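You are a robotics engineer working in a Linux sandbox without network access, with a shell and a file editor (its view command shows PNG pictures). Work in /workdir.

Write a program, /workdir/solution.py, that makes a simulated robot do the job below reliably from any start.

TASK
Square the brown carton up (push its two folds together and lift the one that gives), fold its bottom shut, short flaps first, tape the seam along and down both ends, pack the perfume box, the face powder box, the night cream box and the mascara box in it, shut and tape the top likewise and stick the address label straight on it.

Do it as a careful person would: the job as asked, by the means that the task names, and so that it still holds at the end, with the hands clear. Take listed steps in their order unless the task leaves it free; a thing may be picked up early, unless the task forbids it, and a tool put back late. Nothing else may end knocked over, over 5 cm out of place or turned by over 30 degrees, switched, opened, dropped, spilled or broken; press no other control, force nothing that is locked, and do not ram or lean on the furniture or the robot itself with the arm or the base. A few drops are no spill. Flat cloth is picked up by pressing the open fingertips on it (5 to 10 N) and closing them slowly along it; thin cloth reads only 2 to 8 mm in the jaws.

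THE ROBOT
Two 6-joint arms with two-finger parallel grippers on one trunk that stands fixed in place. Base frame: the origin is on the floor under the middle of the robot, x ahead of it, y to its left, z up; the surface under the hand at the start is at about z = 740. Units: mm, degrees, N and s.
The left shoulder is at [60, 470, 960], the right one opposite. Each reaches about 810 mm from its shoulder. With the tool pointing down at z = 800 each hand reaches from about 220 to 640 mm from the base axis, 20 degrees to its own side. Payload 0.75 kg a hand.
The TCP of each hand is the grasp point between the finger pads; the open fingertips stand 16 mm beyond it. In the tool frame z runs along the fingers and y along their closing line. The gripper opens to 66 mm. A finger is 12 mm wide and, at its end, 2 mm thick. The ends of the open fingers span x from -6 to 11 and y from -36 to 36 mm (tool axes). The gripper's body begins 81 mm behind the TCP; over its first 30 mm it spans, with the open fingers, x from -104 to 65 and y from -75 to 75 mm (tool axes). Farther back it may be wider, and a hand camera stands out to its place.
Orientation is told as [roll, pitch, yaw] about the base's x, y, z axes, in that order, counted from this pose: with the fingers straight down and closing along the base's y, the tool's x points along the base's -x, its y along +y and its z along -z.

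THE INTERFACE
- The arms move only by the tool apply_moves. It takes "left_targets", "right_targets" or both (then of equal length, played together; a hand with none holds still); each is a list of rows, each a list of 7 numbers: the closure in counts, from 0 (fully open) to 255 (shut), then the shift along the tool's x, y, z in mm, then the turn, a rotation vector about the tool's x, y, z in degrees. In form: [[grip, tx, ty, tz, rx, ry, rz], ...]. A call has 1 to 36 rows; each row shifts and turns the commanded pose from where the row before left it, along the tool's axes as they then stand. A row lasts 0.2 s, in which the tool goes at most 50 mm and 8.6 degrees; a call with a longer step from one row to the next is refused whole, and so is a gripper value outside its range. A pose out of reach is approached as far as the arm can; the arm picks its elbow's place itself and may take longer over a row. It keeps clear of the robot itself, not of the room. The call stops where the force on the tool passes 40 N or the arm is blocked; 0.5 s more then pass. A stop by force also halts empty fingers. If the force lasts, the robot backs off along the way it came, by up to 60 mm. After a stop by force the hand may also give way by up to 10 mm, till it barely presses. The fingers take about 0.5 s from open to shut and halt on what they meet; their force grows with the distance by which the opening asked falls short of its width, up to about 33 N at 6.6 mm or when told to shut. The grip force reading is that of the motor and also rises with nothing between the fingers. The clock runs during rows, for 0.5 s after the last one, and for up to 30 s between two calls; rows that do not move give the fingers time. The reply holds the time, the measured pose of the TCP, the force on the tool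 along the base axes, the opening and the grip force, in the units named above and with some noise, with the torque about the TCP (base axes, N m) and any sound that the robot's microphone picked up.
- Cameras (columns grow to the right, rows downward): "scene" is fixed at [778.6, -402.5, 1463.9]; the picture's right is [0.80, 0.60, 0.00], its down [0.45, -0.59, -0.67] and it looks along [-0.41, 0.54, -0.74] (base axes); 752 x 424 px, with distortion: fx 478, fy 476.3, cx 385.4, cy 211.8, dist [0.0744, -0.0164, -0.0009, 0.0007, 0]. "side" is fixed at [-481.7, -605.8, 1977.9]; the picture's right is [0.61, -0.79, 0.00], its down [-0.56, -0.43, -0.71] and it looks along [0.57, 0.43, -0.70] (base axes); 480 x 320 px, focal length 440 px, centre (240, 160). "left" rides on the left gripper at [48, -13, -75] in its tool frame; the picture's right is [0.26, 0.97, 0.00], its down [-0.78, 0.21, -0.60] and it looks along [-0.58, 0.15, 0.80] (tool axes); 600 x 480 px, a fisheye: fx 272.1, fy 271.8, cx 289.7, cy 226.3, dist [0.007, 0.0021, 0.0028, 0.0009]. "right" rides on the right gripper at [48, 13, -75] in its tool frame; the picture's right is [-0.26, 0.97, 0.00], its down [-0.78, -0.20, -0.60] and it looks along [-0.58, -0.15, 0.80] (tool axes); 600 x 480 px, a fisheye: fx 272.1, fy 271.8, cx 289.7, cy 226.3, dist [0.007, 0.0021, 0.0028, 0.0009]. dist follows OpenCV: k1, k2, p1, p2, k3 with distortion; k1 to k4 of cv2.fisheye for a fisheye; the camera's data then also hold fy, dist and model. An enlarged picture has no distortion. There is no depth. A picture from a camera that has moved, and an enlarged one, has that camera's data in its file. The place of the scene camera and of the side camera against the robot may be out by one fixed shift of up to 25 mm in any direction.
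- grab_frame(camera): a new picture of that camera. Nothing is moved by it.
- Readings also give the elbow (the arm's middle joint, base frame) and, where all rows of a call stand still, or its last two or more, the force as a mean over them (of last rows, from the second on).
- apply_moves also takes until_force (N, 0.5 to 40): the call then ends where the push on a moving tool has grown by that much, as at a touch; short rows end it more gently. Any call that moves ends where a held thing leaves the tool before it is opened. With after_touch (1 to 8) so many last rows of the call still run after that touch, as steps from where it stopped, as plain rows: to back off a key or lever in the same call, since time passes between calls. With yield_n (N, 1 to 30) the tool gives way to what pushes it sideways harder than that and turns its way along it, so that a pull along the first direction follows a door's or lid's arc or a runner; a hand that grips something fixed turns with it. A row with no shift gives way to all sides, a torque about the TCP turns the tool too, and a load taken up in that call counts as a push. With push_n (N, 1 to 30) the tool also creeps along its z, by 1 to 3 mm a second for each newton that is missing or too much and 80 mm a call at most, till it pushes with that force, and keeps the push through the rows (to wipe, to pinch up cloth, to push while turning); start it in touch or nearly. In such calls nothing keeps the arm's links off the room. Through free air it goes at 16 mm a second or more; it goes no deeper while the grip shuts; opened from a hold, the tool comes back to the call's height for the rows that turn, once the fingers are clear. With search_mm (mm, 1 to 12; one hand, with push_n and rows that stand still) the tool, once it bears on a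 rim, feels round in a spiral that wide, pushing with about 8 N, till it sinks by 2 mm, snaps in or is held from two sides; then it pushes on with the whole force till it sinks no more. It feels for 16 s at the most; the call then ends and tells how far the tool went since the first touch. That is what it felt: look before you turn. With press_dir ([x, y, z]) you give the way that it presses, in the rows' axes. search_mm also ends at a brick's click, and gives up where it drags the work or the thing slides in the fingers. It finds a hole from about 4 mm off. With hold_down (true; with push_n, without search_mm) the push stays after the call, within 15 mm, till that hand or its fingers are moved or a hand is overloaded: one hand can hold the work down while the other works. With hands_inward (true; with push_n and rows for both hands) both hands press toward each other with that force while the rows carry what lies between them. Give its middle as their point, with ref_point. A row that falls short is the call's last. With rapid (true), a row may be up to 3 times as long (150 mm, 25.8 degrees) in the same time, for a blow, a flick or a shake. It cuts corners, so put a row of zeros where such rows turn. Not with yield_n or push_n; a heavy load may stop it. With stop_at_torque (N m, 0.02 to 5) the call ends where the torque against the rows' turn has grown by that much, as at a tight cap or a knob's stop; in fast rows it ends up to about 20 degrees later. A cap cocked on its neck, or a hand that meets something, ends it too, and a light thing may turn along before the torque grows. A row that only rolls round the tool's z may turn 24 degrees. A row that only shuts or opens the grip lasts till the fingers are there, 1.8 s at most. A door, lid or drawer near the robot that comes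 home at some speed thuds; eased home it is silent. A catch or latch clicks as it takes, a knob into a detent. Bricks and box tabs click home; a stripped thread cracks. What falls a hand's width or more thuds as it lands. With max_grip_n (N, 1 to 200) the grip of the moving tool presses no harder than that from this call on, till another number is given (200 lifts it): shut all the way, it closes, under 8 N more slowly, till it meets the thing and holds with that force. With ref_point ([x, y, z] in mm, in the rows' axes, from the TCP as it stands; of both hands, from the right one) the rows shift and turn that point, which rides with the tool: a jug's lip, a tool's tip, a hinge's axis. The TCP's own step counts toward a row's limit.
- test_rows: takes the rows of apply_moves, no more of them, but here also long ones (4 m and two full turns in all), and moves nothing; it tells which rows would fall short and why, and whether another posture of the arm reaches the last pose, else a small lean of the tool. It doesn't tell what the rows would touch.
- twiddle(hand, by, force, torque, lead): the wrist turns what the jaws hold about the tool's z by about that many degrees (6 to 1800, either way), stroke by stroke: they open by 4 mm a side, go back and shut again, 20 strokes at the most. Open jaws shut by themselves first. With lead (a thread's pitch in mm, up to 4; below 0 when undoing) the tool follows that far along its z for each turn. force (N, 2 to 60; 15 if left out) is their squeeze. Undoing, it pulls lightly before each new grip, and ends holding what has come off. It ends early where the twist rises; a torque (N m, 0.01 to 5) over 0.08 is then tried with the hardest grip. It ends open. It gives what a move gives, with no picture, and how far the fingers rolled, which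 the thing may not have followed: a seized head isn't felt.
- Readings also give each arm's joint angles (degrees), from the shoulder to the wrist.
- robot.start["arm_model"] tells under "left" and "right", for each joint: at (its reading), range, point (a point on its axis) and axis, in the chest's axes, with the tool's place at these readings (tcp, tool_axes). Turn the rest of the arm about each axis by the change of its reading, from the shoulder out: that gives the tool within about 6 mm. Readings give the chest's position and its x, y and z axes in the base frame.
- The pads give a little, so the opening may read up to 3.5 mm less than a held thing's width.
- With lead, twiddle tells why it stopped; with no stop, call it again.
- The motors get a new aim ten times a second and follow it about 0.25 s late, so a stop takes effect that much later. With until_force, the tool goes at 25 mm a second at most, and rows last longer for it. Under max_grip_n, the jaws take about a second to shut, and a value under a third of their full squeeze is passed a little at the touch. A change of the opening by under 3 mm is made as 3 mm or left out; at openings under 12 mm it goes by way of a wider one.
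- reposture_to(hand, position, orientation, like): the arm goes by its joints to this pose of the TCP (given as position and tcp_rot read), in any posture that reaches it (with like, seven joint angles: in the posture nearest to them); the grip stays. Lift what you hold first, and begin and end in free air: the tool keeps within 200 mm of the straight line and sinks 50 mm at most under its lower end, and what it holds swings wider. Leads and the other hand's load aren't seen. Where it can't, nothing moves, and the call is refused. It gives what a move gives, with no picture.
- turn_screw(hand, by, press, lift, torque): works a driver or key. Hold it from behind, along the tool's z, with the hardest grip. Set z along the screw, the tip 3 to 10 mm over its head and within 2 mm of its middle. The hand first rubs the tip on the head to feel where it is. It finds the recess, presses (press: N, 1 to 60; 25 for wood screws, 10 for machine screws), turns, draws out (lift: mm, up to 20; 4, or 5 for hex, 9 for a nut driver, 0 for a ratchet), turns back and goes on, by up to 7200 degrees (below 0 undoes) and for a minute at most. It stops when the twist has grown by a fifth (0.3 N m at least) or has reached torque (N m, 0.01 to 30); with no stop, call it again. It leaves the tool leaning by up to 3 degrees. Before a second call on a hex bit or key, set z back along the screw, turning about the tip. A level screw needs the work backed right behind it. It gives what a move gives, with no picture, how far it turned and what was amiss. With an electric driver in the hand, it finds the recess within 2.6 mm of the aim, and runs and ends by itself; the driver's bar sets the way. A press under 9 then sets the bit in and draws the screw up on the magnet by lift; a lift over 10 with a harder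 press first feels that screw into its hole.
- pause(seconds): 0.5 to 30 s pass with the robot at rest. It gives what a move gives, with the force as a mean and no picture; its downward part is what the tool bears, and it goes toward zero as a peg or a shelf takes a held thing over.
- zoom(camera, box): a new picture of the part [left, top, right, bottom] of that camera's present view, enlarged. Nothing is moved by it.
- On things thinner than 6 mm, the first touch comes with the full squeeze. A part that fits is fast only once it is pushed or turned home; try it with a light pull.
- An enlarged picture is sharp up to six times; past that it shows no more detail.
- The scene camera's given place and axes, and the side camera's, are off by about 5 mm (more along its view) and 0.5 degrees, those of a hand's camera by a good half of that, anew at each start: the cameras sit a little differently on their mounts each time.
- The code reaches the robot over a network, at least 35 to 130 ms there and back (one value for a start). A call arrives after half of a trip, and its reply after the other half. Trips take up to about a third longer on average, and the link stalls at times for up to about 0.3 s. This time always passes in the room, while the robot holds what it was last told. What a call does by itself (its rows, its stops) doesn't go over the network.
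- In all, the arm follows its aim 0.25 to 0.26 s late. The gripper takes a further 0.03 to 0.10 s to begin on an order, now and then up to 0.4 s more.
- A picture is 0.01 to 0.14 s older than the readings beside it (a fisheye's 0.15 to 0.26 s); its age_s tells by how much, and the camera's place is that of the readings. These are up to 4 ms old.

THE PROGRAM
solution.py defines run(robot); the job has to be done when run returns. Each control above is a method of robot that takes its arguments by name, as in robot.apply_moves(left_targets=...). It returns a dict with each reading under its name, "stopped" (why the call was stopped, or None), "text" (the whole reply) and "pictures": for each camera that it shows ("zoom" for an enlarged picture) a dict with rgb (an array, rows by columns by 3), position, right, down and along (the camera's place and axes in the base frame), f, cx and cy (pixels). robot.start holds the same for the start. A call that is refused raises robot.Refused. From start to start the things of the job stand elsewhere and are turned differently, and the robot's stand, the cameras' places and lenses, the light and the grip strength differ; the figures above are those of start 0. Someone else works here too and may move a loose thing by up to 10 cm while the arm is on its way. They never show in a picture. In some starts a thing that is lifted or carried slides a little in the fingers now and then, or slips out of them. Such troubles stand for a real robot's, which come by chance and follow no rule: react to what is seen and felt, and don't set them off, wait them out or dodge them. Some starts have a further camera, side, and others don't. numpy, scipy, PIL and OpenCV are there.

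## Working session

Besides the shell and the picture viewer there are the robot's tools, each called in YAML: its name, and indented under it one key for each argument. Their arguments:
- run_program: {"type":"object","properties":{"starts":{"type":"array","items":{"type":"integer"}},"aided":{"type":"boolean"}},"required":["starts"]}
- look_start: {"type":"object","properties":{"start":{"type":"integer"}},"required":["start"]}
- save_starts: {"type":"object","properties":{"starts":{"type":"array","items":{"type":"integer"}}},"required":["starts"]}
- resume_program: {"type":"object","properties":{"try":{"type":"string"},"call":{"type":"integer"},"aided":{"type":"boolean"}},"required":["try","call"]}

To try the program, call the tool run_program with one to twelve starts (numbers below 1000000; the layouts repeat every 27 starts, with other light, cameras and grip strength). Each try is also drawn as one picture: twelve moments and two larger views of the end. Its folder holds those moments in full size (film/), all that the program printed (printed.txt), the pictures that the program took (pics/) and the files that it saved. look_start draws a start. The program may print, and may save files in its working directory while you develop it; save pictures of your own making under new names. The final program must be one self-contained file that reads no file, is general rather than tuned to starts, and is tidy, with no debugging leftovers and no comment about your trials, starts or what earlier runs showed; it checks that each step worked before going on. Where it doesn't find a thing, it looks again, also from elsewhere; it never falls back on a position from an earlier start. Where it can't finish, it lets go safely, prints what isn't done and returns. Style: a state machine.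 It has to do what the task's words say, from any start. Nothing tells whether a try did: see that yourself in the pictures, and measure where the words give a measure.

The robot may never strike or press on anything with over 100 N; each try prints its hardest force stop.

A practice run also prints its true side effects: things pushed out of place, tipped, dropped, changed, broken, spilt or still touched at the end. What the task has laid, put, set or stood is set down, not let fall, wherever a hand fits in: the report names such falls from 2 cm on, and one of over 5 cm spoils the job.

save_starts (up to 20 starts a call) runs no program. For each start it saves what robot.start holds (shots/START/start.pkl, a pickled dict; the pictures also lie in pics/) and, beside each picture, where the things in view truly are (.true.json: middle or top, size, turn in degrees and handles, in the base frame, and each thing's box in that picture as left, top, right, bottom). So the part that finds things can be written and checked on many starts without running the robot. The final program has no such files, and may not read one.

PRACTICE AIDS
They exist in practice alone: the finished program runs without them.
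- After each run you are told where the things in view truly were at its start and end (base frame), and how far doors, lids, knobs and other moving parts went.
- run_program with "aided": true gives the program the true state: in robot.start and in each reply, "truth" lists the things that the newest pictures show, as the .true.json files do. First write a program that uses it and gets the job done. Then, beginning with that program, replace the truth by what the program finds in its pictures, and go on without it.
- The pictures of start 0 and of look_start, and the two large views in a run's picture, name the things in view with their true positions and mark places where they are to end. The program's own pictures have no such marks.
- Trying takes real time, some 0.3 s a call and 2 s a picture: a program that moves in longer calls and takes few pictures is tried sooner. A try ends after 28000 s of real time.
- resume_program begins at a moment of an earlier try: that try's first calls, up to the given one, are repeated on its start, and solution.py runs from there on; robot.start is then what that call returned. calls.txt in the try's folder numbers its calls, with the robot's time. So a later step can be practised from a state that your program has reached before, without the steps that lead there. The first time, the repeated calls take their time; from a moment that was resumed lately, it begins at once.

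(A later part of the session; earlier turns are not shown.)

```bash
cd /workdir; cat dev/p_4scout.py dev/p_5yplan.py
```

```text
# ---------------------------------------------------------------- finding things

BOXES = {"perfume box": ("purple", vec(80, 46, 34)), "night cream box": ("blue", vec(50, 50, 36)),
         "face powder box": ("pink", vec(54, 54, 24)), "mascara box": ("grey", vec(85, 24, 22))}
LABEL, LABEL_Z = vec(40, 60, 0.2), TABLE + 75.5      # its x points off the feeder
GUN_Z = TABLE + 29      # the gun's frame: at its handle, x toward the nose, z up as it lies
AREA = vec(200, -560), vec(640, 1280)      # the part of the table that is mapped: corner and extent
PARK = vec(0, -20, 100, 0, 80, 0)
SURVEY = [(30, 60, 150), (30, 120, 120), (45, 90, -30), (45, 120, -30), (15, 150, -90),      # tilt, azimuth, roll
          (30, 150, -150), (30, -150, 180), (45, 180, 30)]
BESIDE = [(400, 320, 20, 150), (570, 320, 20, 150), (460, 500, 20, -150), (430, 580, 10, 180, -80), (620, 580, 15, 180, -80)]
MISFIT = vec(1, 0.7, 0.8, 2, 1.2, 4, 2, 2, 2, 0.25, 0.25, 0.25)      # usual size of joint offsets and camera skew


def find_flat(sight):
    """The flat carton in a single picture: (x, y, yaw), the edges found and the share of them that agrees."""
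    points = level(*AREA, 6.0, TABLE + 8)
    guess, _ = scan(sight.shows("card", points) - sight.shows("table", points), AREA[0], 6.0, (230, 340), ring=25)

    def shape(x):
        return flat_carton(lying(x, TABLE + x[3]) @ Pose(R=rot((x[4], x[5], 0))))

    x, share, _ = fit([sight], shape, np.r_[guess, 0, 0, 0], (20, 20, 8, 15, 4, 4), "card", (20, 12, 6, 3))
    return x[:3], Match(sight, shape(x), "card", 3), share


def turn_to_slit(sights, place):
    """Of the two ways round of the flat carton, the one whose dark slits the pictures show."""
    line = vec([(x, 30, 8) for x in (-105, -90, -75, -60, 60, 75, 90, 105)])
    across = line[:, None] + np.arange(-5, 6)[:, None] * EY

    def darkness(yaw):
        shades = [s.pick(s.tone, s.project(lying((*place[:2], yaw)) @ across))[..., 2] for s in sights]
        return np.median([np.ptp(shade, axis=1) for shade in shades])

    return vec(*place[:2], wrap(max((place[2], place[2] + 180), key=darkness)))


def search_carton(sights, shape, guess):
    """The numbers for a shape of the carton, moved and turned to where the pictures show card and no table."""
    x = vec(guess)
    points = lying(x).inv() @ balls_of(shape(x))[::3, :3]

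    def worth(place):
        there = lying(place) @ points
        return sum(np.mean(s.shows("card", there) - 4 * s.shows("table", there)) for s in sights)

    for pitch in (24.0, 8.0, 3.0):
        x[:3] = max((x[:3] + vec(step) * (pitch, pitch, pitch / 3) for step in product(range(-5, 6), repeat=3)
                     if pitch > 20 or np.abs(step).max() < 3), key=worth)
    return x


def calibrate(arms, sights):
    """Find the arms' joint offsets and camera skews from pictures of the flat carton.

    Returns the carton's place and, for each picture, the share of its outline that agrees."""
    places, matches, _ = zip(*[find_flat(s) for s in sights])
    yaws = vec(places)[:, 2]
    middle = min(yaws, key=lambda yaw: np.abs(wrap(yaws - yaw, 180)).sum())
    place = vec(*np.median(places, 0)[:2], middle)
    same_way = np.abs(wrap(yaws - middle)) < 90

    def settle(p):
        for arm, misfit in zip(arms, p[3:].reshape(2, 12) * MISFIT):
            arm.offset, arm.skew = np.split(misfit, 2)
        for s in sights:
            s.place()
        return [corners(flat_carton(lying(place + p[:3] + (0, 0, turn)))) for turn in (180, 0)]

    def residuals(p, scale):
        ways = settle(p)
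        return np.concatenate([softened(m.misses(ways[int(way)]), scale) / 2.5 for m, way in zip(matches, same_way)] + [p[3:]])

    p = np.zeros(27)
    for scale in (3.0, 1.5, 1.0):
        p = least_squares(residuals, p, args=(scale,), max_nfev=15).x
        settle(p)
        place, p[:3] = turn_to_slit(sights, place + p[:3]), 0
        shape, same_way = flat_carton(lying(place)), np.ones(len(sights), bool)
        matches = [Match(s, shape, "card", 3) for s in sights]
    return place, vec([np.sum(np.abs(m.misses(corners(shape))) < 1.5) / (len(m.a) + m.doubts + 10) for m in matches])


def table_ends(sights):
    """The x of the table's near edge and the y of its left end."""
    floor = level(*AREA, 4.0, TABLE)
    bare = solid(sights, floor, 2) == 0
    near = np.percentile(bare[:, np.abs(floor[0, :, 1]) < 400].argmax(0), 25)
    left = np.percentile(bare[int(near) + 5:int(near) + 80, ::-1].argmax(1), 15)
    return AREA[0][0] + 4 * near, floor[0, -1, 1] - 4 * left


def wall_beyond(end):
    return Block(Pose((500, end + 115, 1000)), (2000, 200, 1000))


class Clutter:
    """All else on the table: what no picture could see through."""

    PITCH, LOW = 8.0, 112.0

    def __init__(self, sights, known, edge, end):
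        floor = level(*AREA, self.PITCH, TABLE)
        taken = (solid(sights, floor, 2) > 0) & (floor[..., 0] > edge + 12) & (floor[..., 1] < end - 12)
        for block in known:
            taken &= block.distance(floor * (1, 1, 0) + (0, 0, block.pose.p[2])) > 6 + 0.4 * block.size[2]
        taken, height = binary_opening(taken, np.ones((2, 2))), np.zeros(taken.shape)
        for z in np.arange(8, self.LOW + 1, 8):
            taken &= solid(sights, floor + z * EZ, 2) > 0
            height[taken] = z + 4
        for i in range(1, len(height)):      # what is taller, like the poster, leans back
            height[i, taken[i]] = np.maximum(height[i - 1] + 2.4 * self.PITCH, 80)[taken[i]]
        self.height = height
        filled = height[..., None] > np.arange(0, 400, self.PITCH)
        self.field = np.float32(distance_transform_edt(~filled) - distance_transform_edt(filled) - 0.5 + filled) * self.PITCH

    def distance(self, points):
        cells = (points - (*AREA[0], TABLE)) / self.PITCH
        beyond = np.linalg.norm(cells - np.clip(cells, 0, vec(self.field.shape) - 1), axis=-1)
        return map_coordinates(self.field, np.moveaxis(cells, -1, 0), order=1, mode="nearest") + beyond * self.PITCH


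def box_block(name, place, z=TABLE):
    size = BOXES[name][1]
    return Block(lying(place, z + size[2] / 2), size)


def fit_box(name, sights, guess, z=TABLE):
    """Fit a box that stands on the table or, higher up, on the carton."""
    ground = "table" if z == TABLE else "card"
    return fit(sights, lambda x: [box_block(name, x, z)], guess, (10, 10, 15), "not " + ground, (9, 5, 3), 4.0, ground)


def find_box(name, sights, others, area):
    """Search the pictures for a box; returns its place and the share of its outline that agrees."""
    colour, size = BOXES[name]
    points = level(*area, 3.0, TABLE + size[2] / 2)
    votes = np.mean([s.shows(colour, points) for s in sights], 0)
    body = solid(sights, points) * (1 - solid(sights, points + (size[2] / 2 + 32) * EZ))
    for block in others:
        body *= block.distance(points * (1, 1, 0) + (0, 0, block.pose.p[2])) > 4
    score, best = body * (0.3 + np.minimum(2 * votes, 1)), (None, 0.0)
    for _ in range(3):
        guess, _ = scan(np.float32(score), area[0], 3.0, size[:2])
        place, share, _ = fit_box(name, sights, guess)
        inside = box_block(name, place).distance(points) < 0
        if votes[inside].sum() > 0.1 * inside.sum() and share > best[1]:
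            best = place, share
        if best[1] > 0.75:
            break
        score[box_block(name, guess).distance(points) < 5] = 0
    return best


def fit_label(sights, guess, z=LABEL_Z, reaches=(8, 5, 3)):
    return fit(sights, lambda x: [Block(lying(x, z), LABEL)], guess, (8, 8, 10), "white", reaches, 3.0, "not white")


def feeder_blocks(label):
    return [Block(lying(label, TABLE + 38) @ Pose((-66, 0, 0)), (110, 120, 76)), Block(lying(label, LABEL_Z), LABEL + 4)]


def find_label(sights, area):
    """Search the pictures for the label that hangs over the feeder's edge."""
    points = level(*area, 3.0, LABEL_Z)
    white, dark = (np.mean([s.shows(colour, points) for s in sights], 0) for colour in ("white", "dark"))
    score = np.float32((white - 0.5 * dark) * solid(sights, points) * (1 - solid(sights, points + 45 * EZ)))
    best = None, 0.0
    for _ in range(4):
        guess, _ = scan(score, area[0], 3.0, LABEL[:2])
        score[Block(lying(guess, LABEL_Z), LABEL).distance(points) < 15] = 0
        place, share, _ = fit_label(sights, guess)
        for way in (place, place + (0, 0, 180)):
            body = feeder_blocks(way)[0].pose @ level((-40, -45), (81, 91), 10.0, 10)
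            if solid(sights, body, 2).mean() > 0.9 and share > best[1]:
                best = way, share
    return best


def gun_reds(pose):
    """The red parts of the tape gun: its rounded handle and the hub of its roll."""
    handle = [Block(pose @ Pose((4, 0, 0)), (128, *section)) for section in ((21.5, 23), (17, 31), (10, 34))]
    return handle + [Block(pose @ Pose((127, 27.2, 25), rot(a * EZ)), (75.6, 15, 0.5)) for a in np.arange(0, 180, 22.5)]


def gun_blocks(pose):
    return [Block(pose @ Pose((4, 0, -6)), (130, 24, 46)), Block(pose @ Pose((127, 27, 0)), (108, 108, 58)),
            Block(pose @ Pose((205, -10, 0), rot(-45 * EZ)), (100, 45, 58))]


def fit_gun(sights, guess, reaches=(10, 6, 3)):
    return fit(sights, lambda x: gun_reds(lying(x, GUN_Z)), guess, (10, 10, 6), "red", reaches, 4.0, "not red")


def find_gun(sights, area):
    """Search the pictures for the red hub, then for the handle beside it."""
    def redness(points):
        votes = vec([s.shows("red", points) for s in sights]).sum(0)
        return np.float32(votes / (votes + 0.5 + 3 * sum(s.shows("table", points) for s in sights)))

    hub, _ = scan(redness(level(*area, 4.0, GUN_Z + 25)), area[0], 4.0, (64, 64), (0,))
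    places = [place_of(lying((*hub[:2], yaw)) @ Pose((-127, -27, 0))) for yaw in range(0, 360, 3)]
    handle = level((-55, -6), (115, 13), 6.0, 5)
    return fit_gun(sights, max(places, key=lambda x: redness(lying(x, GUN_Z) @ handle).mean()))[:2]


class Scout:
    """Takes the hand cameras to where they see."""

    def __init__(self, rig, room):
        self.rig, self.room = rig, room

    def shot(self, arm):
        self.rig.note(self.rig.robot.pause(seconds=0.5))
        return Sight(self.rig.robot.grab_frame(camera=arm.name)["pictures"][arm.name], arm)

    @staticmethod
    def looking(arm, target, distance, tilt, azimuth, roll):
        """The tool pose whose camera looks at the target past the fingertips; angles count toward the arm's own side."""
        away = rot(arm.side * azimuth * EZ) @ vec(sind(tilt), 0, cosd(tilt))
        back = rot(arm.side * roll * EZ) @ ((arm.points[1] - target) * (1, 1, 0))
        return Pose(target + distance * away, tool_axes(-away, x=back) @ rot(16 * EY)) @ Pose((-48, 13 * arm.side, 75))

    def look(self, arm, target, distance, tilt, azimuth, roll=0):
        """A picture of the target from about there, as a list; it is empty if the arm cannot get there."""
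        other = self.room.partner(arm)
        for lean, swing, spin in sorted(product((0, 12, -12, 24), (0, 20, -20, 45, -45), (0, 30, -30, 70, -70)),
                                        key=lambda change: np.abs(change) @ (2, 1.5, 1)):
            for q in arm.postures(self.looking(arm, vec(target), distance, tilt + lean, azimuth + swing, roll + spin)):
                if 20 < q[4] < 120 and q[1] < 56 and np.abs(q[[3, 5]]).max() < 165 and self.room.clearance(arm, [q], 66, other) > 25:
                    self.room.travel(arm, q, 0)
                    return [self.shot(arm)]
        return []

    def look_round(self, arms, target, views, distance=300):
        """Pictures of the target by these arms, one after the other, each of which ends parked."""
        sights = []
        self.park(*arms)
        for arm in arms:
            for view in views:
                sights += self.look(arm, target, distance, *view)
            self.park(arm)
        return sights

    def park(self, *arms):
        for arm in arms:
            if np.abs(arm.q_goal - PARK).max() > 5:
                self.room.travel(arm, PARK)

    def survey(self):
        """Pictures from all round the flat carton, and of the table to both sides."""
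        self.park(*self.rig.arms)
        round_carton, beside, middle = [], [], None
        for arm in self.rig.arms:
            for x, y, *view in BESIDE[:5 if arm.side > 0 else 3]:
                beside += self.look(arm, (x, y * arm.side, TABLE), 340, *view)
            for x, y in ((440, 60), (520, 0), (400, 200)) if middle is None else ():
                found = [find_flat(s) for s in self.look(arm, (x, y * arm.side, TABLE), 340, 25, 110)]
                if found and found[0][2] > 0.6:
                    middle = vec(*found[0][0][:2], TABLE)
                    break
            if middle is None:
                raise Trouble("the flat carton is not to be seen")
            for view in SURVEY:
                round_carton += self.look(arm, middle, 285, *view)
            self.park(arm)
        return round_carton, beside


# ---------------------------------------------------------------- sharing out the table

def station_work(left, right):
    """Each hand's poses at the station, in its frame, and the balls of the carton and the gun as they move there."""
    poses, things = {left: [], right: []}, []
    for middle, wide in ((Pose(ON_FLAPS * EZ), 0), (Pose(ON_BOTTOM * EZ), WIDE)):
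        guns = [middle @ gun_at(*key) for key in TAPING[::2] + TAPING[-4:]]
        poses[left] += [gun @ GUN_GRIP for gun in guns]
        poses[left] += [middle @ p for p in (creasing(FAR, 0), on_far_flap(SPRUNG, 25), on_far_flap(108), on_left_flap(wide, 25), on_left_flap(90))]
        poses[right] += [middle @ p for p in (on_near_flap(0, 25), on_near_flap(108), straddling(), beside_seam(),
                                              flap_grip(RIGHT, wide, lean=60), flap_grip(RIGHT, 65, lean=60))]
        things += carton_blocks(middle, up=(2 * wide, 0, 2 * wide, 0), down=(90 * bool(wide),) * 4)
        things += [block for gun in guns for block in gun_blocks(gun)]
    poses[left] += [tipping(0) @ tongs(left, 15), righting(1) @ righting_grip(SPREAD)]
    poses[right] += [tipping(0) @ tongs(right, 15), tipping(0) @ lifting_grip(), righting(1) @ spreading(0), righting(1) @ spreading(SPREAD)]
    return poses, balls_of(things)


def turning_work(left, right):
    """The same for turning the carton over."""
    shares = np.linspace(0.5, 1, 5)
    poses = {arm: [tipping(share) @ tongs(arm, 15) for share in shares] for arm in (left, right)}
    poses[left].append(righting(0) @ righting_grip())
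    return poses, balls_of([block for share in shares for block in carton_blocks(tipping(share), up=(90,) * 4)])


def squaring_work(left, right):
    """The same for squaring the carton and taking it up, in the frame of the flat carton."""
    poses = dict(zip((left, right), map(list, zip(*[squaring(key, folds=(178, -178)) for key in SQUARING]))))
    poses[left] += round_the_top()
    poses[right].append(lying_middle(Pose(), 90) @ lifting_grip())
    return poses, balls_of(flat_carton(Pose()) + flat_carton(Pose(), 135))


class Work:
    """What a piece of work sweeps, to be tried at several places."""

    def __init__(self, poses, balls):
        self.poses = poses
        self.balls = thinned(np.vstack([balls] + [swept(p, 30) for p in poses.values()]))

    def at(self, place):
        return placed(lying(place), self.balls)

    def slack(self, place):
        frame = lying(place)
        return min(arm.slack(frame @ pose) for arm, poses in self.poses.items() for pose in poses)


class Plan:
    """Where the carton is squared, where it is packed, how it gets there and where the boxes wait."""

    def __init__(self, rig, room, edge, flat, gun):
        self.rig, self.room, self.edge = rig, room, edge
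        packing, opening_up, turning = (Work(*work(*rig.arms)) for work in (station_work, squaring_work, turning_work))
        self.station = self.best(product(range(375, 490, 10), range(30, 200, 15), range(14, 33, 2)), (395, 90, 24),
                                 lambda x: self.station_margins(x, packing))
        self.square = self.best(product(range(450, 550, 10), range(-15, 125, 15), range(-20, 21, 5)), (490, 40, 0),
                                lambda x: self.square_margins(x, opening_up))
        self.turning = self.best(product(range(400, 520, 10), range(0, 150, 15), range(0, 31, 6)), self.station,
                                 lambda x: self.turning_margins(x, turning))
        self.busy = np.vstack([packing.at(self.station), opening_up.at(self.square), turning.at(self.turning),
                               self.gun_sweep(gun, self.slide(gun)), self.drag_sweep(self.drag_stops(flat))])
        self.busy = self.busy[self.busy[:, 2] - self.busy[:, 3] < TABLE + 70]

    @staticmethod
    def best(places, liked, margins):
        """The place whose least margin is greatest, and that lies near the one liked."""
        def cost(x):
            return 0.04 * np.linalg.norm((vec(x) - liked) * (1, 1, 3))

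        best, worth = None, -np.inf
        for place in sorted(places, key=cost):
            least = 15.0
            for margin in margins(vec(place)):
                least = min(least, margin)
                if least - cost(place) <= worth:
                    break
            else:
                best, worth = vec(place), least - cost(place)
        print("   best", best, vec(list(margins(best))).round(), Room.worst)  # DEV
        return best

    def station_margins(self, place, packing):
        left = self.rig.left
        near, far = (lying(place, TABLE + z) @ gun_at(*key[:3]) @ GUN_GRIP for z, key in ((ON_BOTTOM, UP_THE_END[0]), (ON_FLAPS, CUTTING[0])))
        yield place[0] - self.edge - 55
        yield 540 - np.hypot(*left.wrist(far)[:2]) - 0.2 * (105 - place[1])      # farther out the shoulder does not lift the gun
        yield max([3 * (172 - q[3] % 360 + min(left.offset[3], 0)) for q in left.postures(near) if q[4] > 0] + [-99])
        yield packing.slack(place) - 5
        yield self.room.free(packing.at(place))

    def square_margins(self, place, work):
        yield place[0] - self.edge - 95
        yield work.slack(place) - 20
        yield self.room.free(work.at(place))
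        hand = lying_middle(lying(place), 85) @ held_wall(85) @ lifting_grip()
        yield 15 if self.rig.right.entries(dense([hand.shifted((-45, 0, 50)), hand.shifted(-45 * EX), hand, hand.shifted(130 * EZ)])) else -30

    def turning_margins(self, place, work):
        yield place[0] - self.edge - 110
        yield work.slack(place) - 10
        yield self.room.free(work.at(place))

    def slide(self, gun):
        """How far the gun has to be drawn away from the wall as it is raised."""
        return next((s for s in range(60, 220, 20) if gap(self.room.blocks["wall"], self.gun_sweep(gun, s)) > 20), 220)

    @staticmethod
    def gun_sweep(gun, slide):
        poses = gun_rising(gun, slide)
        poses = poses[::3] + sample(poses[-1], [gun_aloft(gun)], 40, 15)
        return np.vstack([swept([p @ GUN_GRIP for p in poses], 66)] + [balls_of(gun_blocks(p)) for p in poses])

    @staticmethod
    def drag_sweep(stops):
        rim = shell(-116, 116, -172, 172, 10, 10, 15)
        rim = rim[(np.abs(rim[:, :2]) > (115, 171)).any(1)]
        return np.vstack([placed(lying(x), rim) for x in stepped(stops, 8)])

    def drag_stops(self, flat):
        """The places by way of which the flat carton gets to where it is squared."""
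        goal = vec(*self.square[:2], flat[2] + wrap(self.square[2] - flat[2]))

        def by_way_of(p):
            return [flat, vec(*p, flat[2]), vec(*p, goal[2]), goal]

        ways = [[flat, goal]] + [by_way_of(p) for p in product(np.arange(self.edge + 70, 560, 20), range(-80, 171, 25))]
        return max(ways, key=lambda way: min(self.room.free(self.drag_sweep(way), ("table", "carton", *BOXES)), 12)
                   - 0.02 * np.linalg.norm(np.diff(way, axis=0)[:, :2], axis=1).sum() - 0.3 * len(way))

    def waiting_room(self, name, place, lean=0):
        """By how much a box at this place keeps out of the work, and leaves the left hand room to set and take it."""
        left, foot, block = self.rig.left, lying(place), box_block(name, place)
        yield corners([block])[:, 0].min() - self.edge - 5
        yield left.slack(foot @ box_grip(name, 0)) - 25
        yield gap(block, self.busy)
        yield self.room.free(balls_of([block]), ("table", "carton", name)) - 8
        hands = [foot @ box_grip(name, max(lean, 15), turn) for turn in ([0] if lean else box_turns(name))]
        yield max(min(self.room.free(swept([hand], 66), ("table", "carton", name)),
                      max([q[4] - 10 for q in left.postures(hand) if abs(q[5]) < 160] + [-99])) for hand in hands)

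    def waiting_place(self, name, lean):
        places = [(x, y, bearing(self.rig.left, (x, y)) + turn)
                  for x, y, turn in product(range(250, 660, 15), range(120, 640, 15), (0, -40, 40, -80, 80))]
        return self.best(places, (330, 450, 0), lambda x: self.waiting_room(name, x, max(lean, 1)))
```

```bash
cd /workdir; cat dev/p_5ways.py; cat dev/harness.py
```

```text
# ---------------------------------------------------------------- the hands' ways

TIP, CORNER = vec(4, 0, 16), vec(-1, 0, 16)      # of the fingertips, in the tool's frame
OPEN, SHUT = 0, 255
RIGHT, FAR, LEFT, NEAR = range(4)
ON_FLAPS, ON_BOTTOM = 116.0, 47.4      # height of the carton's middle as it stands on the one or the other
LID = LONG_HINGE + CARD      # from the middle up to the face of the shut flaps


def leaning(azimuth, lean):
    """The direction downward that leans so far toward an azimuth."""
    return rot(azimuth * EZ) @ vec(sind(lean), 0, -cosd(lean))


def touch(point, z, x=-EZ, tip=TIP):
    """The tool with its fingertip at a point and its fingers along z."""
    return Pose(point, tool_axes(z, x)) @ Pose(-vec(tip))


def stepped(keys, n):
    """Rows of numbers that go from key to key, in n steps each."""
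    return [vec(a) + (vec(b) - vec(a)) * (i + 1) / n for a, b in zip(keys, keys[1:]) for i in range(n)]


def box_grip(name, lean, turn=0.0, shift=0.0):
    """The tool's pose on a box, in the frame of its foot; the fingers lean toward its x."""
    hand = Pose((shift, 0, BOXES[name][1][2] / 2 + 4), rot(-lean * EY) @ TOOL_DOWN) @ Pose((-4, 0, -10))
    return Pose(R=rot(turn * EZ)) @ hand


def box_turns(name):
    """The turns after which a box looks the same."""
    length, width, _ = BOXES[name][1]
    return range(0, 360, 90 if length == width else 180)


def bearing(arm, point):
    """The direction from the arm's shoulder to a point."""
    return np.degrees(np.arctan2(point[1] - arm.points[1][1], point[0] - arm.points[1][0]))


def from_above(pose, height=60.0):
    return [pose.shifted(height * EZ), pose]


def head_on(pose, *backs):
    return [pose.back(d) for d in backs] + [pose]


def dragging(arm, start, end, offset, lean):
    """A fingertip on the flat carton, this far off its middle at half way, as that goes from one place to another."""
    middle = lying((start + end) / 2, TABLE + 10)
    spot = middle.p + offset
    n = int(max(np.linalg.norm((end - start)[:2]) / 12, abs(end[2] - start[2]) / 6)) + 1
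    return [touch(lying(x, TABLE + 10) @ (middle.inv() @ spot), leaning(bearing(arm, spot), lean))
            for x in [start] + stepped([start, end], n)]


FOLD_JAWS = 12.0      # with one finger on the table, the other then meets the right fold at its hinge
FOLD_TIPS = vec(CORNER, (4, FOLD_JAWS / 2 + 2, 16))
SQUARING = [(2, 16, 0, 23, 35), (8, 16, 0, 23, 35), (16, 14, 0, 23, 35), (30, 10, 0, 27, 35), (45, 6, 0, 38, 36),
            (60, 4, 1, 40, 39), (75, 3, 3, 40, 42), (90, 2, 5, 42, 44), (104, 2, 7, 45, 46)]
"""Shear, push along and down, lean of the left and of the right hand."""
OVERBENDING = [(104, 2, 7, 0), (120, 1, 7, 0), (137, 0, 6, 0), (137, 0, 6, 0), (118, 0, 2, 0), (100, 0, 0, 10), (90, 0, 0, 40)]
"""Shear, push along and down, and how far the finger is off the carton."""


def squaring(key, rests=(4.3, 9.2), folds=(170, -170)):
    """Both hands at the flat carton, as the right one lifts its fold; they began at these heights and places."""
    shear, _, _, lean_left, lean_right = key
    lifted = (rot(-shear * EX) - rot(-2 * EX)) @ vec(0, -WIDTH, 0)
    return (touch((0, folds[0], rests[0] + 10 * (sind(lean_left) - sind(23))), leaning(-90, lean_left), -EZ, FOLD_TIPS[0]),
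            touch((0, folds[1], rests[1]) + lifted, leaning(90, lean_right), -EX, FOLD_TIPS[1]))


def overbending(key, fold=170):
    """The left hand on the upper wall of the lying carton, whose left fold is at this place."""
    shear, _, _, off = key
    return touch((0, fold - 150 - WIDTH * cosd(shear), 8 + WIDTH * sind(shear) + off), leaning(-90, 32), tip=vec(10, 0, 16))


def round_the_top(fold=170):
    """The left hand from its fold to above the upper wall."""
    below = [touch((0, fold + y, z), leaning(-90, 45), tip=CORNER) for y, z in ((12, 16), (52, 100), (60, 170))]
    return below + [overbending((104, 0, 0, 25), fold)]


def flap_frame(which, angle):
    """An upper flap in the carton's frame: x along its hinge, y inward, z from the hinge to the free edge."""
    turn = rot(90 * which * EZ)
    return Pose(turn @ vec(0, -(WIDTH, LENGTH)[which % 2] / 2, (LONG_HINGE, SHORT_HINGE)[which % 2]), turn @ rot(-angle * EX))


def flap_grip(which, angle, along=-70.0, lean=50.0, reach=50.0):
    """The tool's pose with a long flap between its fingers."""
    return flap_frame(which, angle) @ Pose((along, -1.7, reach), tool_axes(leaning(0, lean), -EZ))


CREASED, SPRUNG = 33.0, 14.0      # a short flap is first bent this far, and springs back to here


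def creasing(which, angle, shear=90.0):
    """The left hand on a short flap, leaning from its own side."""
    side = 1 if which == NEAR else -1
    return flap_grip(which, angle, 10 * side, 13 * side, 56).turned((shear - 90) * EZ, flap_frame(which, 0).p)


def on_flap(which, angle, along, reach, off):
    """A point off an upper flap's outer face."""
    return flap_frame(which, angle) @ vec(along, -CARD - off, reach)


def into_flap(which, angle, newtons):
    return newtons * flap_frame(which, angle).R[:, 1]


BENDING = [(3, 9), (20, 8), (45, 6), (70, 5)]      # a long flap's angle and the push it takes
FOLDING = [(CREASED, 5), (50, 4.5), (68, 3.5), (90, 2.5), (104, 2.5), (92, 1.5)]      # a short flap's angle and the push it takes


def held_wall(shear):
    """From the middle of the sheared carton to where it would be if it were square, its right wall staying put."""
    return Pose(WIDTH / 2 * (EY - vec(cosd(shear), sind(shear), 0)))


def lifting_grip(angle=0.0):
    """The right hand on the flap by which it stands the carton up."""
    return flap_grip(RIGHT, angle, -35, 45, 56)


def on_far_flap(angle, off=0.0, back=0.0):
    """The left hand, open along the seam, with its far finger on the far flap; it may be moved back along the seam."""
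    point = on_flap(FAR, angle, 15, 52, off)
    return touch(point - (back + 33 + 2 * sind(min(angle, 90))) * EX, leaning(-90, 8), -EY)


def on_near_flap(angle, off=0.0):
    point = on_flap(NEAR, angle, -15, np.interp(angle, (50, 90), (52, 43)), off + 3.5)
    return touch(point, leaning(0, 50))


def on_left_flap(angle, off=0.0):
    point = on_flap(LEFT, angle, 20, 52, off + 2)
    return touch(point, leaning(-115, 38))


def straddling(angle=90.0):
    """The right hand, open, as it pushes the right flap down and lands with a finger on each long flap."""
    point = on_flap(RIGHT, angle, 50, 52, 0)
    return touch(point + 18 * EY, leaning(58, 48))


def beside_seam():
    """The right hand, open, on the right flap and out of the gun's way."""
    return touch((10, -59, LID), leaning(84, 58))


def tongs(arm, off=0.0):
    """A hand, open, with both fingertips on a long wall of the carton that stands on its flaps."""
    return touch((-30, arm.side * (WIDTH / 2 + CARD + off), 20), -arm.side * EY, (-0.55, 0, -1))


GUN_GRIP = Pose((47, 0, -11), TOOL_DOWN)      # in the gun's frame
ROLLER, ROLLER_RADIUS, ROLL_RIM = vec(234.2, -32.8, 0), 12.5, vec(120, 80.5, -26)
GUN_LOAD = 0.33, GUN_GRIP.inv() @ vec(132, 12, 0)
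ENDS = LENGTH / 2 + CARD + ROLLER_RADIUS      # the roller's middle as it runs on an end wall
TOP = LID + ROLLER_RADIUS      # and on the shut flaps


def slipped(x):
    """The hand's pose on the gun after that has shifted and turned in the fingers."""
    return GUN_GRIP @ Pose().turned(x[3:], (4, 0, -11)).shifted(x[:3])


def gun_at(s, z, tilt):
    """The gun in the carton's frame, its roller on the seam's line and its handle raised by the tilt.

    At the near end it is swung a little, which keeps the forearm's roll off its stop."""
    axes = np.stack([-vec(cosd(tilt), 0, sind(tilt)), vec(-sind(tilt), 0, cosd(tilt)), EY], 1)
    return Pose((s, 0, z), rot(np.interp(s, (-ENDS - 14, -ENDS, -55), (-5, -2, 0)) * EZ) @ axes) @ Pose(-ROLLER)


def gun_rising(gun, slide):
    """The gun as it is rolled up over the rim of its tape, which keeps its weight off the fingers."""
    return [(gun @ Pose().turned(-80 * t * EX, ROLL_RIM)).shifted(-slide * t * EY) for t in np.linspace(0, 1, 19)]


def gun_aloft(gun):
    """The gun upright and nose down, above the place where it lay."""
    hand = lying(place_of(gun)) @ gun_at(0, 0, 50) @ GUN_GRIP
    return Pose((*np.minimum((gun @ GUN_GRIP.p)[:2], (400, 350)), TABLE + 370), hand.R) @ GUN_GRIP.inv()


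LEG = 45.0      # of tape down each end
UP_THE_END = [(-ENDS, LID - depth, 80, 7, up) for depth, up in ((LEG, 0), (LEG, 0), (28, 2.5), (11, 3))]
ONTO_THE_LID = [(-ENDS, LID + 2, 80, 2, 3), (-ENDS + 2, LID + 20, 80, 0, 3), (-98, LID + 18, 80, 1, 1), (-94, TOP, 80, 2, -4),
                (-82, TOP, 80, 2, -6)]
ALONG_THE_SEAM = [(s, TOP, tilt, 2, -6) for s, tilt in ((-55, 78), (-20, 70), (15, 58), (50, 45), (78, 32), (97, 24))]
OVER_THE_EDGE = [(99, TOP, 22, 2, 0), (ENDS + 4, TOP, 20, 1, 0), (ENDS + 3, LID - 6, 20, 0, -1.5), (ENDS, LID - 8, 20, -7, -1.5)]
CUTTING = [(ENDS, LID - LEG, 20, -2, 0), (ENDS + 2, LID - LEG + 3, 45, -2, 0), (ENDS + 8, LID - LEG + 6, 62, -2, 0),
           (ENDS + 40, LID - LEG + 14, 62, 0, 0)]
"""The roller's place along the seam and its height, the gun's tilt, and the roller's push along the seam and upward."""
TAPING = [(-ENDS - 14, LID + 40, 80), (-ENDS - 14, LID - LEG, 80)] + [
    key[:3] for key in UP_THE_END + ONTO_THE_LID + ALONG_THE_SEAM + OVER_THE_EDGE + CUTTING]


def tipping(share):
    """The carton's middle, from where it stood on its flaps to where it lies on its far end."""
    return Pose((0, 0, np.interp(share, (0, 0.25, 0.75, 1), (ON_FLAPS, 160, 160, LENGTH / 2 + CARD))),
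                rot(np.interp(share, (0.15, 0.85), (0, 90)) * EY))


def righting(share):
    """The middle of the carton, now with its open end up, from where it lay on one end to where it stands."""
    return Pose((0, 0, np.interp(share, (0, 0.2, 0.6, 0.8, 1), (LENGTH / 2 + CARD, 130, 125, 75, ON_BOTTOM + 2))),
                rot(np.interp(share, (0.15, 0.85), (-90, 0)) * EY))


def righting_grip(angle=0.0, lean=45.0):
    """The left hand on the flap by which it sets the carton on its bottom."""
    return flap_grip(LEFT, angle, -55, lean, 54) @ Pose(R=rot(180 * EZ))


def spreading(angle, off=0.0):
    """The right hand, shut, inside the right flap."""
    point = on_flap(RIGHT, angle, 0, 52, -CARD - 3 - off)
    return touch(point, leaning(15, 42))


SPREAD, WIDE = -75.0, -37.0      # the long flaps are bent out this far, and spring back to here
FLOOR = 2 * CARD - ON_BOTTOM
PACKING = {"perfume box": (-34, FLOOR, 0, 14), "face powder box": (45, FLOOR + 5, 14, 0),
           "night cream box": (45, FLOOR + 24, 14, 0), "mascara box": (-34, FLOOR + 34, 0, 14)}
"""Each box's foot along the seam and its height; the hand's lean and its shift along the box."""


LABEL_PLACE = Pose((0, -FLAP / 2, LID), rot(180 * EZ))      # in the carton's frame


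def label_grip(lean, azimuth=0.0, roll=1, height=0.0):
    """The right hand with the label's free edge between its fingertips, in the label's frame."""
    return touch((9, 0, height), leaning(180 + azimuth, 90 - lean), roll * rot(azimuth * EZ) @ EY)


def labelling(azimuth, roll):
    """The right hand as it comes down with the label, lays it on and slides off it."""
    hands = [label_grip(27, azimuth, roll, height) for height in (60, 28, 5)]
    return hands + [hands[-1].back(50)]


def on_label(along, height=0.0):
    """The left hand with both fingertips on the label."""
    return LABEL_PLACE @ touch((along, 0, height), leaning(0, 15), EZ)


# ---- dev only
import pickle, time, os, glob, io, traceback
np.set_printoptions(precision=1,suppress=True,linewidth=220)
Pose.__repr__=lambda s:'%s z%s y%s'%(s.p.round(1),(s.R[:,2]*100).round(),(s.R[:,1]*100).round())
class Dev:
    """wraps the robot: counts calls, keeps pictures and truth"""
    def __init__(s,robot): s.r=robot; s.start=robot.start; s.Refused=robot.Refused; s.n=0; s.T={}; s.shots=[]; s.heard=[]; s.t=0; s.said=[]
    def __getattr__(s,k):
        f=getattr(s.r,k)
        def call(**a):
            s.n+=1; r=f(**a); s.t=r.get('time_s',s.t)
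            if r.get('pictures') and r.get('truth'): s.last={t['name'].replace('brown carton','c'):t for t in r['truth']}; s.T.update(s.last)
            s.heard+=[l.replace('heard: ','') for l in r.get('text','').split('\n') if l.startswith('heard')]
            if r.get('stopped'): print('   [%d stop: %s]'%(s.n,str(r['stopped'])[:70]))
            return r
        return call
class Saver(pickle.Pickler):
    def persistent_id(s,o):
        if isinstance(o,type) and globals().get(o.__name__) is o: return o.__name__
        if isinstance(o,Dev): return 'DEV'
class Loader(pickle.Unpickler):
    def persistent_load(s,k): return globals()[k]
_sight=Sight.__init__
def sight(self,picture,arm):
    _sight(self,picture,arm)
    self.png,self.meta,self.w=cv2.imencode('.png',picture['rgb'])[1],{k:v for k,v in picture.items() if k!='rgb'},arm.width
    if 'DEV' in globals(): DEV.shots.append(dict(n=DEV.n,state=JOB.state,arm=arm.name,q=arm.q.copy(),reading=(arm.reading.p,arm.reading.R),offset=arm.offset.copy(),skew=arm.skew.copy(),width=arm.width,tone=arm.table_tone,
        meta={k:v for k,v in picture.items() if k!='rgb'},png=self.png,truth=getattr(DEV,'last',{})))
Sight.__init__=sight
def _get(s): return s.png,s.meta,s.arm,s.q,s.mount,s.hidden.astype(bool).tobytes()[:0],s.w
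def _set(s,v): s.later=v
def wake(s):
    png,meta,arm,q,mount,_,w=s.later; keep=arm.q,arm.width; arm.q,arm.width=q,w; _sight(s,dict(meta,rgb=cv2.imdecode(png,1)),arm); arm.q,arm.width=keep; s.mount=mount; s.place(); s.png,s.meta,s.w=png,meta,w
Sight.__getstate__=_get; Sight.__setstate__=_set
def heard():
    h=DEV.heard[:]; DEV.heard.clear(); return h
def TT(cams=('scene','side')):
    T={}
    for c in cams:
        try: DEV.last={}; DEV.grab_frame(camera=c); T.update(DEV.last)
        except DEV.Refused: pass
    return T
def szoom(P,half=50,cam='scene'):
    u,v=JOB.views[cam].project(vec(P)); w,h=(752,424) if cam=='scene' else (480,320); u=np.clip(u,half*1.3,w-half*1.3); v=np.clip(v,half,h-half)
    DEV.last={}; DEV.zoom(camera=cam,box=[int(u-half*1.3),int(v-half),int(u+half*1.3),int(v+half)]); return DEV.last
CP={'left wall':(101.7,0,0),'right wall':(-101.7,0,0),'back wall':(0,71.7,0)}
CV={'left bottom flap':(100,0,-42),'right bottom flap':(-100,0,-42),'left top flap':(100,0,42),'right top flap':(-100,0,42),
    'front bottom flap':(0,-70,-46),'back bottom flap':(0,70,-46),'front top flap':(0,-70,46),'back top flap':(0,70,46)}
def cpose(T):
    A=[];B=[]
    for k,p in CP.items():
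        if 'c '+k in T: A.append(p);B.append(T['c '+k]['centre'])
    for k,p in CV.items():
        if 'c '+k in T: A.append(p);B.append(T['c '+k]['pivot'])
    if 'c' in T: A.append((0,-71.7,0));B.append(T['c']['centre'])
    if len(A)<3: return Pose()
    A=vec(A);B=vec(B); R=Rotation.align_vectors(B-B.mean(0),A-A.mean(0))[0].as_matrix()
    return Pose(B.mean(0)-R@A.mean(0),R)
def flaps(T): return ' '.join('%s=%d'%(''.join(w[0] for w in n.split()[1:3]),round(float(str(t['now']).split()[0]))) for n,t in sorted(T.items()) if 'now' in t and n.startswith('c '))
def tell(tag='',T=None):
    T=TT() if T is None else T; c=cpose(T); print('  T',tag,c.p.round(),'hd %.1f up %.2f'%(wrap(place_of(c)[2],180),c.R[2,2]),flaps(T),*heard())
    return T
def truecarton(job,T):
    c=cpose(T)
    if c.R[:,2]@job.carton.R[:,2]<0: c=c@Pose(R=rot((180,0,0)))
    if c.R[:,0]@job.carton.R[:,0]<0: c=c@Pose(R=rot((0,0,180)))
    return c
def check_carton(job,T=None):
    T=T or TT(); d=job.carton.inv()@truecarton(job,T); print('  true-seen',d.p,rotvec(d.R),flaps(T))
def report(job,tag,zoom=0):
    T=TT(('side',))
    if len(T)<9: T=TT(('scene',))|T
    if zoom: szoom(job.carton.p+(0,0,50),zoom)
    d=job.carton.inv()@truecarton(job,T); k='b' if not job.turned else 't'
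    print('  R',tag,'moved',d.p.round(),rotvec(d.R).round(),*[w for w in flaps(T).split() if w[1]==k or w[:2]=='lw'],*[a.name[0]+' %s F%s w%.1f'%((job.carton.R.T@(a.pose.p-a.goal.p)).round(),(job.carton.R.T@a.force).round(),a.width) for a in job.rig.arms if a.pose.p[2]<TABLE+300],*heard())
def snapshot(job):
    b=io.BytesIO(); Saver(b).dump(job); pickle.dump((DEV.n,DEV.t,job.state,np.r_[job.left.q,job.right.q],job.start_id),open('snap_%03d.key'%DEV.n,'wb')); open('snap_%03d.job'%DEV.n,'wb').write(b.getvalue())
def restore(robot):
    q=np.r_[robot.start['left_joint angles'],robot.start['right_joint angles']][[0,1,3,4,5,6,7,8,10,11,12,13]] if 'left_joint angles' in robot.start else None
    best=None
    for f in sorted(glob.glob('/workdir/runs/*/snap_*.key'))[::-1]:
        n,t,state,qq,sid=pickle.load(open(f,'rb')); d=abs(t-robot.start['time_s'])*.3+np.abs(q-qq).sum()
        if best is None or d<best[0]-.01: best=d,f,n,t
    print('restored',best); DEV.n,DEV.t=best[2:]
    job=Loader(open(best[1][:-3]+'job','rb')).load()
    for k,v in Job(DEV).__dict__.items() if 'arm_model' in robot.start else (('troubles',Counter()),('strokes',0),('holding',dict.fromkeys(job.rig.arms))):
        if k not in job.__dict__: setattr(job,k,dict.fromkeys(job.rig.arms) if k=='holding' else v)
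    job.__dict__.pop('gun_grip',None)
    if not hasattr(job,'to_do'): job.to_do=[]
    if not hasattr(job.rig,'heard'): job.rig.heard=Counter()
    if not hasattr(job,'stance'): job.stance=Pose(ON_FLAPS*EZ)
    if hasattr(job,'plan'): job.plan.__dict__.pop('slide',None)
    for x in getattr(job,'sights',[]): wake(x)
    for a in job.rig.arms:
        if not hasattr(a,'friction'): a.friction=vec(0.1, 0.65, 0.39, 0.14, 0.17, 0.17)
    return job
END=None; FIRST=None; LOUD=False
def before(job): pass
def after(job): pass
def run(robot):
    global DEV,JOB
    DEV=Dev(robot)
    if robot.start['time_s']>1: JOB=restore(robot); JOB.rig.note(robot.start)
    else:
        JOB=Job(DEV); JOB.start_id=0; JOB.views={k:View(v) for k,v in robot.start['pictures'].items()}
        for v in JOB.views.values(): v.rgb=None
    if FIRST: JOB.state=FIRST
    try:
        before(JOB)
        while JOB.state!=END and JOB.state!='done':
            t0=time.process_time(); print('== %s (call %d, %.0f s)'%(JOB.state,DEV.n,DEV.t))
            if hasattr(JOB,'advance'): JOB.advance()
            else: JOB.state=getattr(JOB,JOB.state)()
            JOB.rig.note(DEV.pause(seconds=.5)); snapshot(JOB); after(JOB)
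            if time.process_time()-t0>15: print('   cpu',round(time.process_time()-t0))
        print('== end at %s (call %d, %.0f s)'%(JOB.state,DEV.n,DEV.t),len(JOB.to_do),'to do')
    except Exception: print(''.join(l for l in traceback.format_exc().splitlines(1) if '^' not in l and '~~' not in l)[-600:],'call',DEV.n)
    pickle.dump(dict(shots=DEV.shots,start={k:v for k,v in robot.start.items() if k!='pictures'},offs=[(a.offset,a.skew) for a in JOB.rig.arms]),open('shots.pkl','wb')); print('-'*2100)
def chop(every=4,zoom=0,upto=99):
    """report inside Job.press"""
    press=Job.press
    def p(self,rows):
        n=max(map(len,rows.values()))
        for k,i in enumerate(range(0,n,every)):
            if k>=upto: raise KeyError
            press(self,{a:r[min(i,len(r)-1):i+every] for a,r in rows.items()}); report(self,'row %d'%(i+every),zoom)
    Job.press=p
def trueroller(job,T):
    t=T.get('red tape gun')
    if not t or not t.get('handles'): return None
    h,c=job.carton.inv()@vec([t['handles'][0],t['centre']]); d=c-h; a=np.degrees(np.arctan2(-d[2],-d[0]))
    e=gun_at(0,0,0).R@vec(93.4,17.2,0); al=a-np.degrees(np.arctan2(-e[2],-e[0]))
    r=c-gun_at(0,0,al)@vec(93.4,17.2,0); r[1]=c[1]+d[1]*1.45
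    return np.r_[r,wrap(al)]
def I(v): return '('+' '.join('%d'%round(x) for x in np.ravel(v))+')'
def gunrep(job,key,zoom=0):
    T=dict(getattr(DEV,'last',{})); L=job.left; G=job.carton.inv()@L.pose@slipped(job.slip).inv(); t=trueroller(job,T)
    F=vec(key[3],0,key[4])-job.carton.R.T@(L.pose@job.gun_grip.inv()@ROLLER-L.goal@job.gun_grip.inv()@ROLLER)/(5.5 if key[2]>50 else 3.2,3,2.5 if key[2]>50 else 4.5)
    print('  G',I(key),'seen',I([*(G@ROLLER),np.degrees(np.arctan2(-G.R[2,0],-G.R[0,0]))]),'true',t is not None and I(t),'F %.1f %.1f'%(F[0],F[2]),'w',L.width,'slip',I(job.slip[[0,2,4,5]]),round(job.share*100),*heard())
    if zoom: szoom(job.carton@G@ROLLER,zoom)
def labelrep(job,tag,half=22):
    R=job.right; P=R.pose@vec(4,0,25) if tag not in('out','L off','end') else job.carton@LABEL_PLACE.p
    T={}
    for c in ('scene','side'):
        try: T.update(szoom(P,half if c=='scene' else half*.7,c))
        except Exception: pass
    t=T.get('address label'); print('  L',tag,'w',R.width,t and ('in tool',R.pose.inv()@vec(t['centre']),'on carton',job.carton.inv()@vec(t['centre']),'yaw %.1f'%wrap(t['yaw']-place_of(job.carton)[2]),'tilt',t['tilt'],t['size'],t.get('foot_top_z')),'dev',(R.pose.p-R.goal.p).round(),R.force,*heard())
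```

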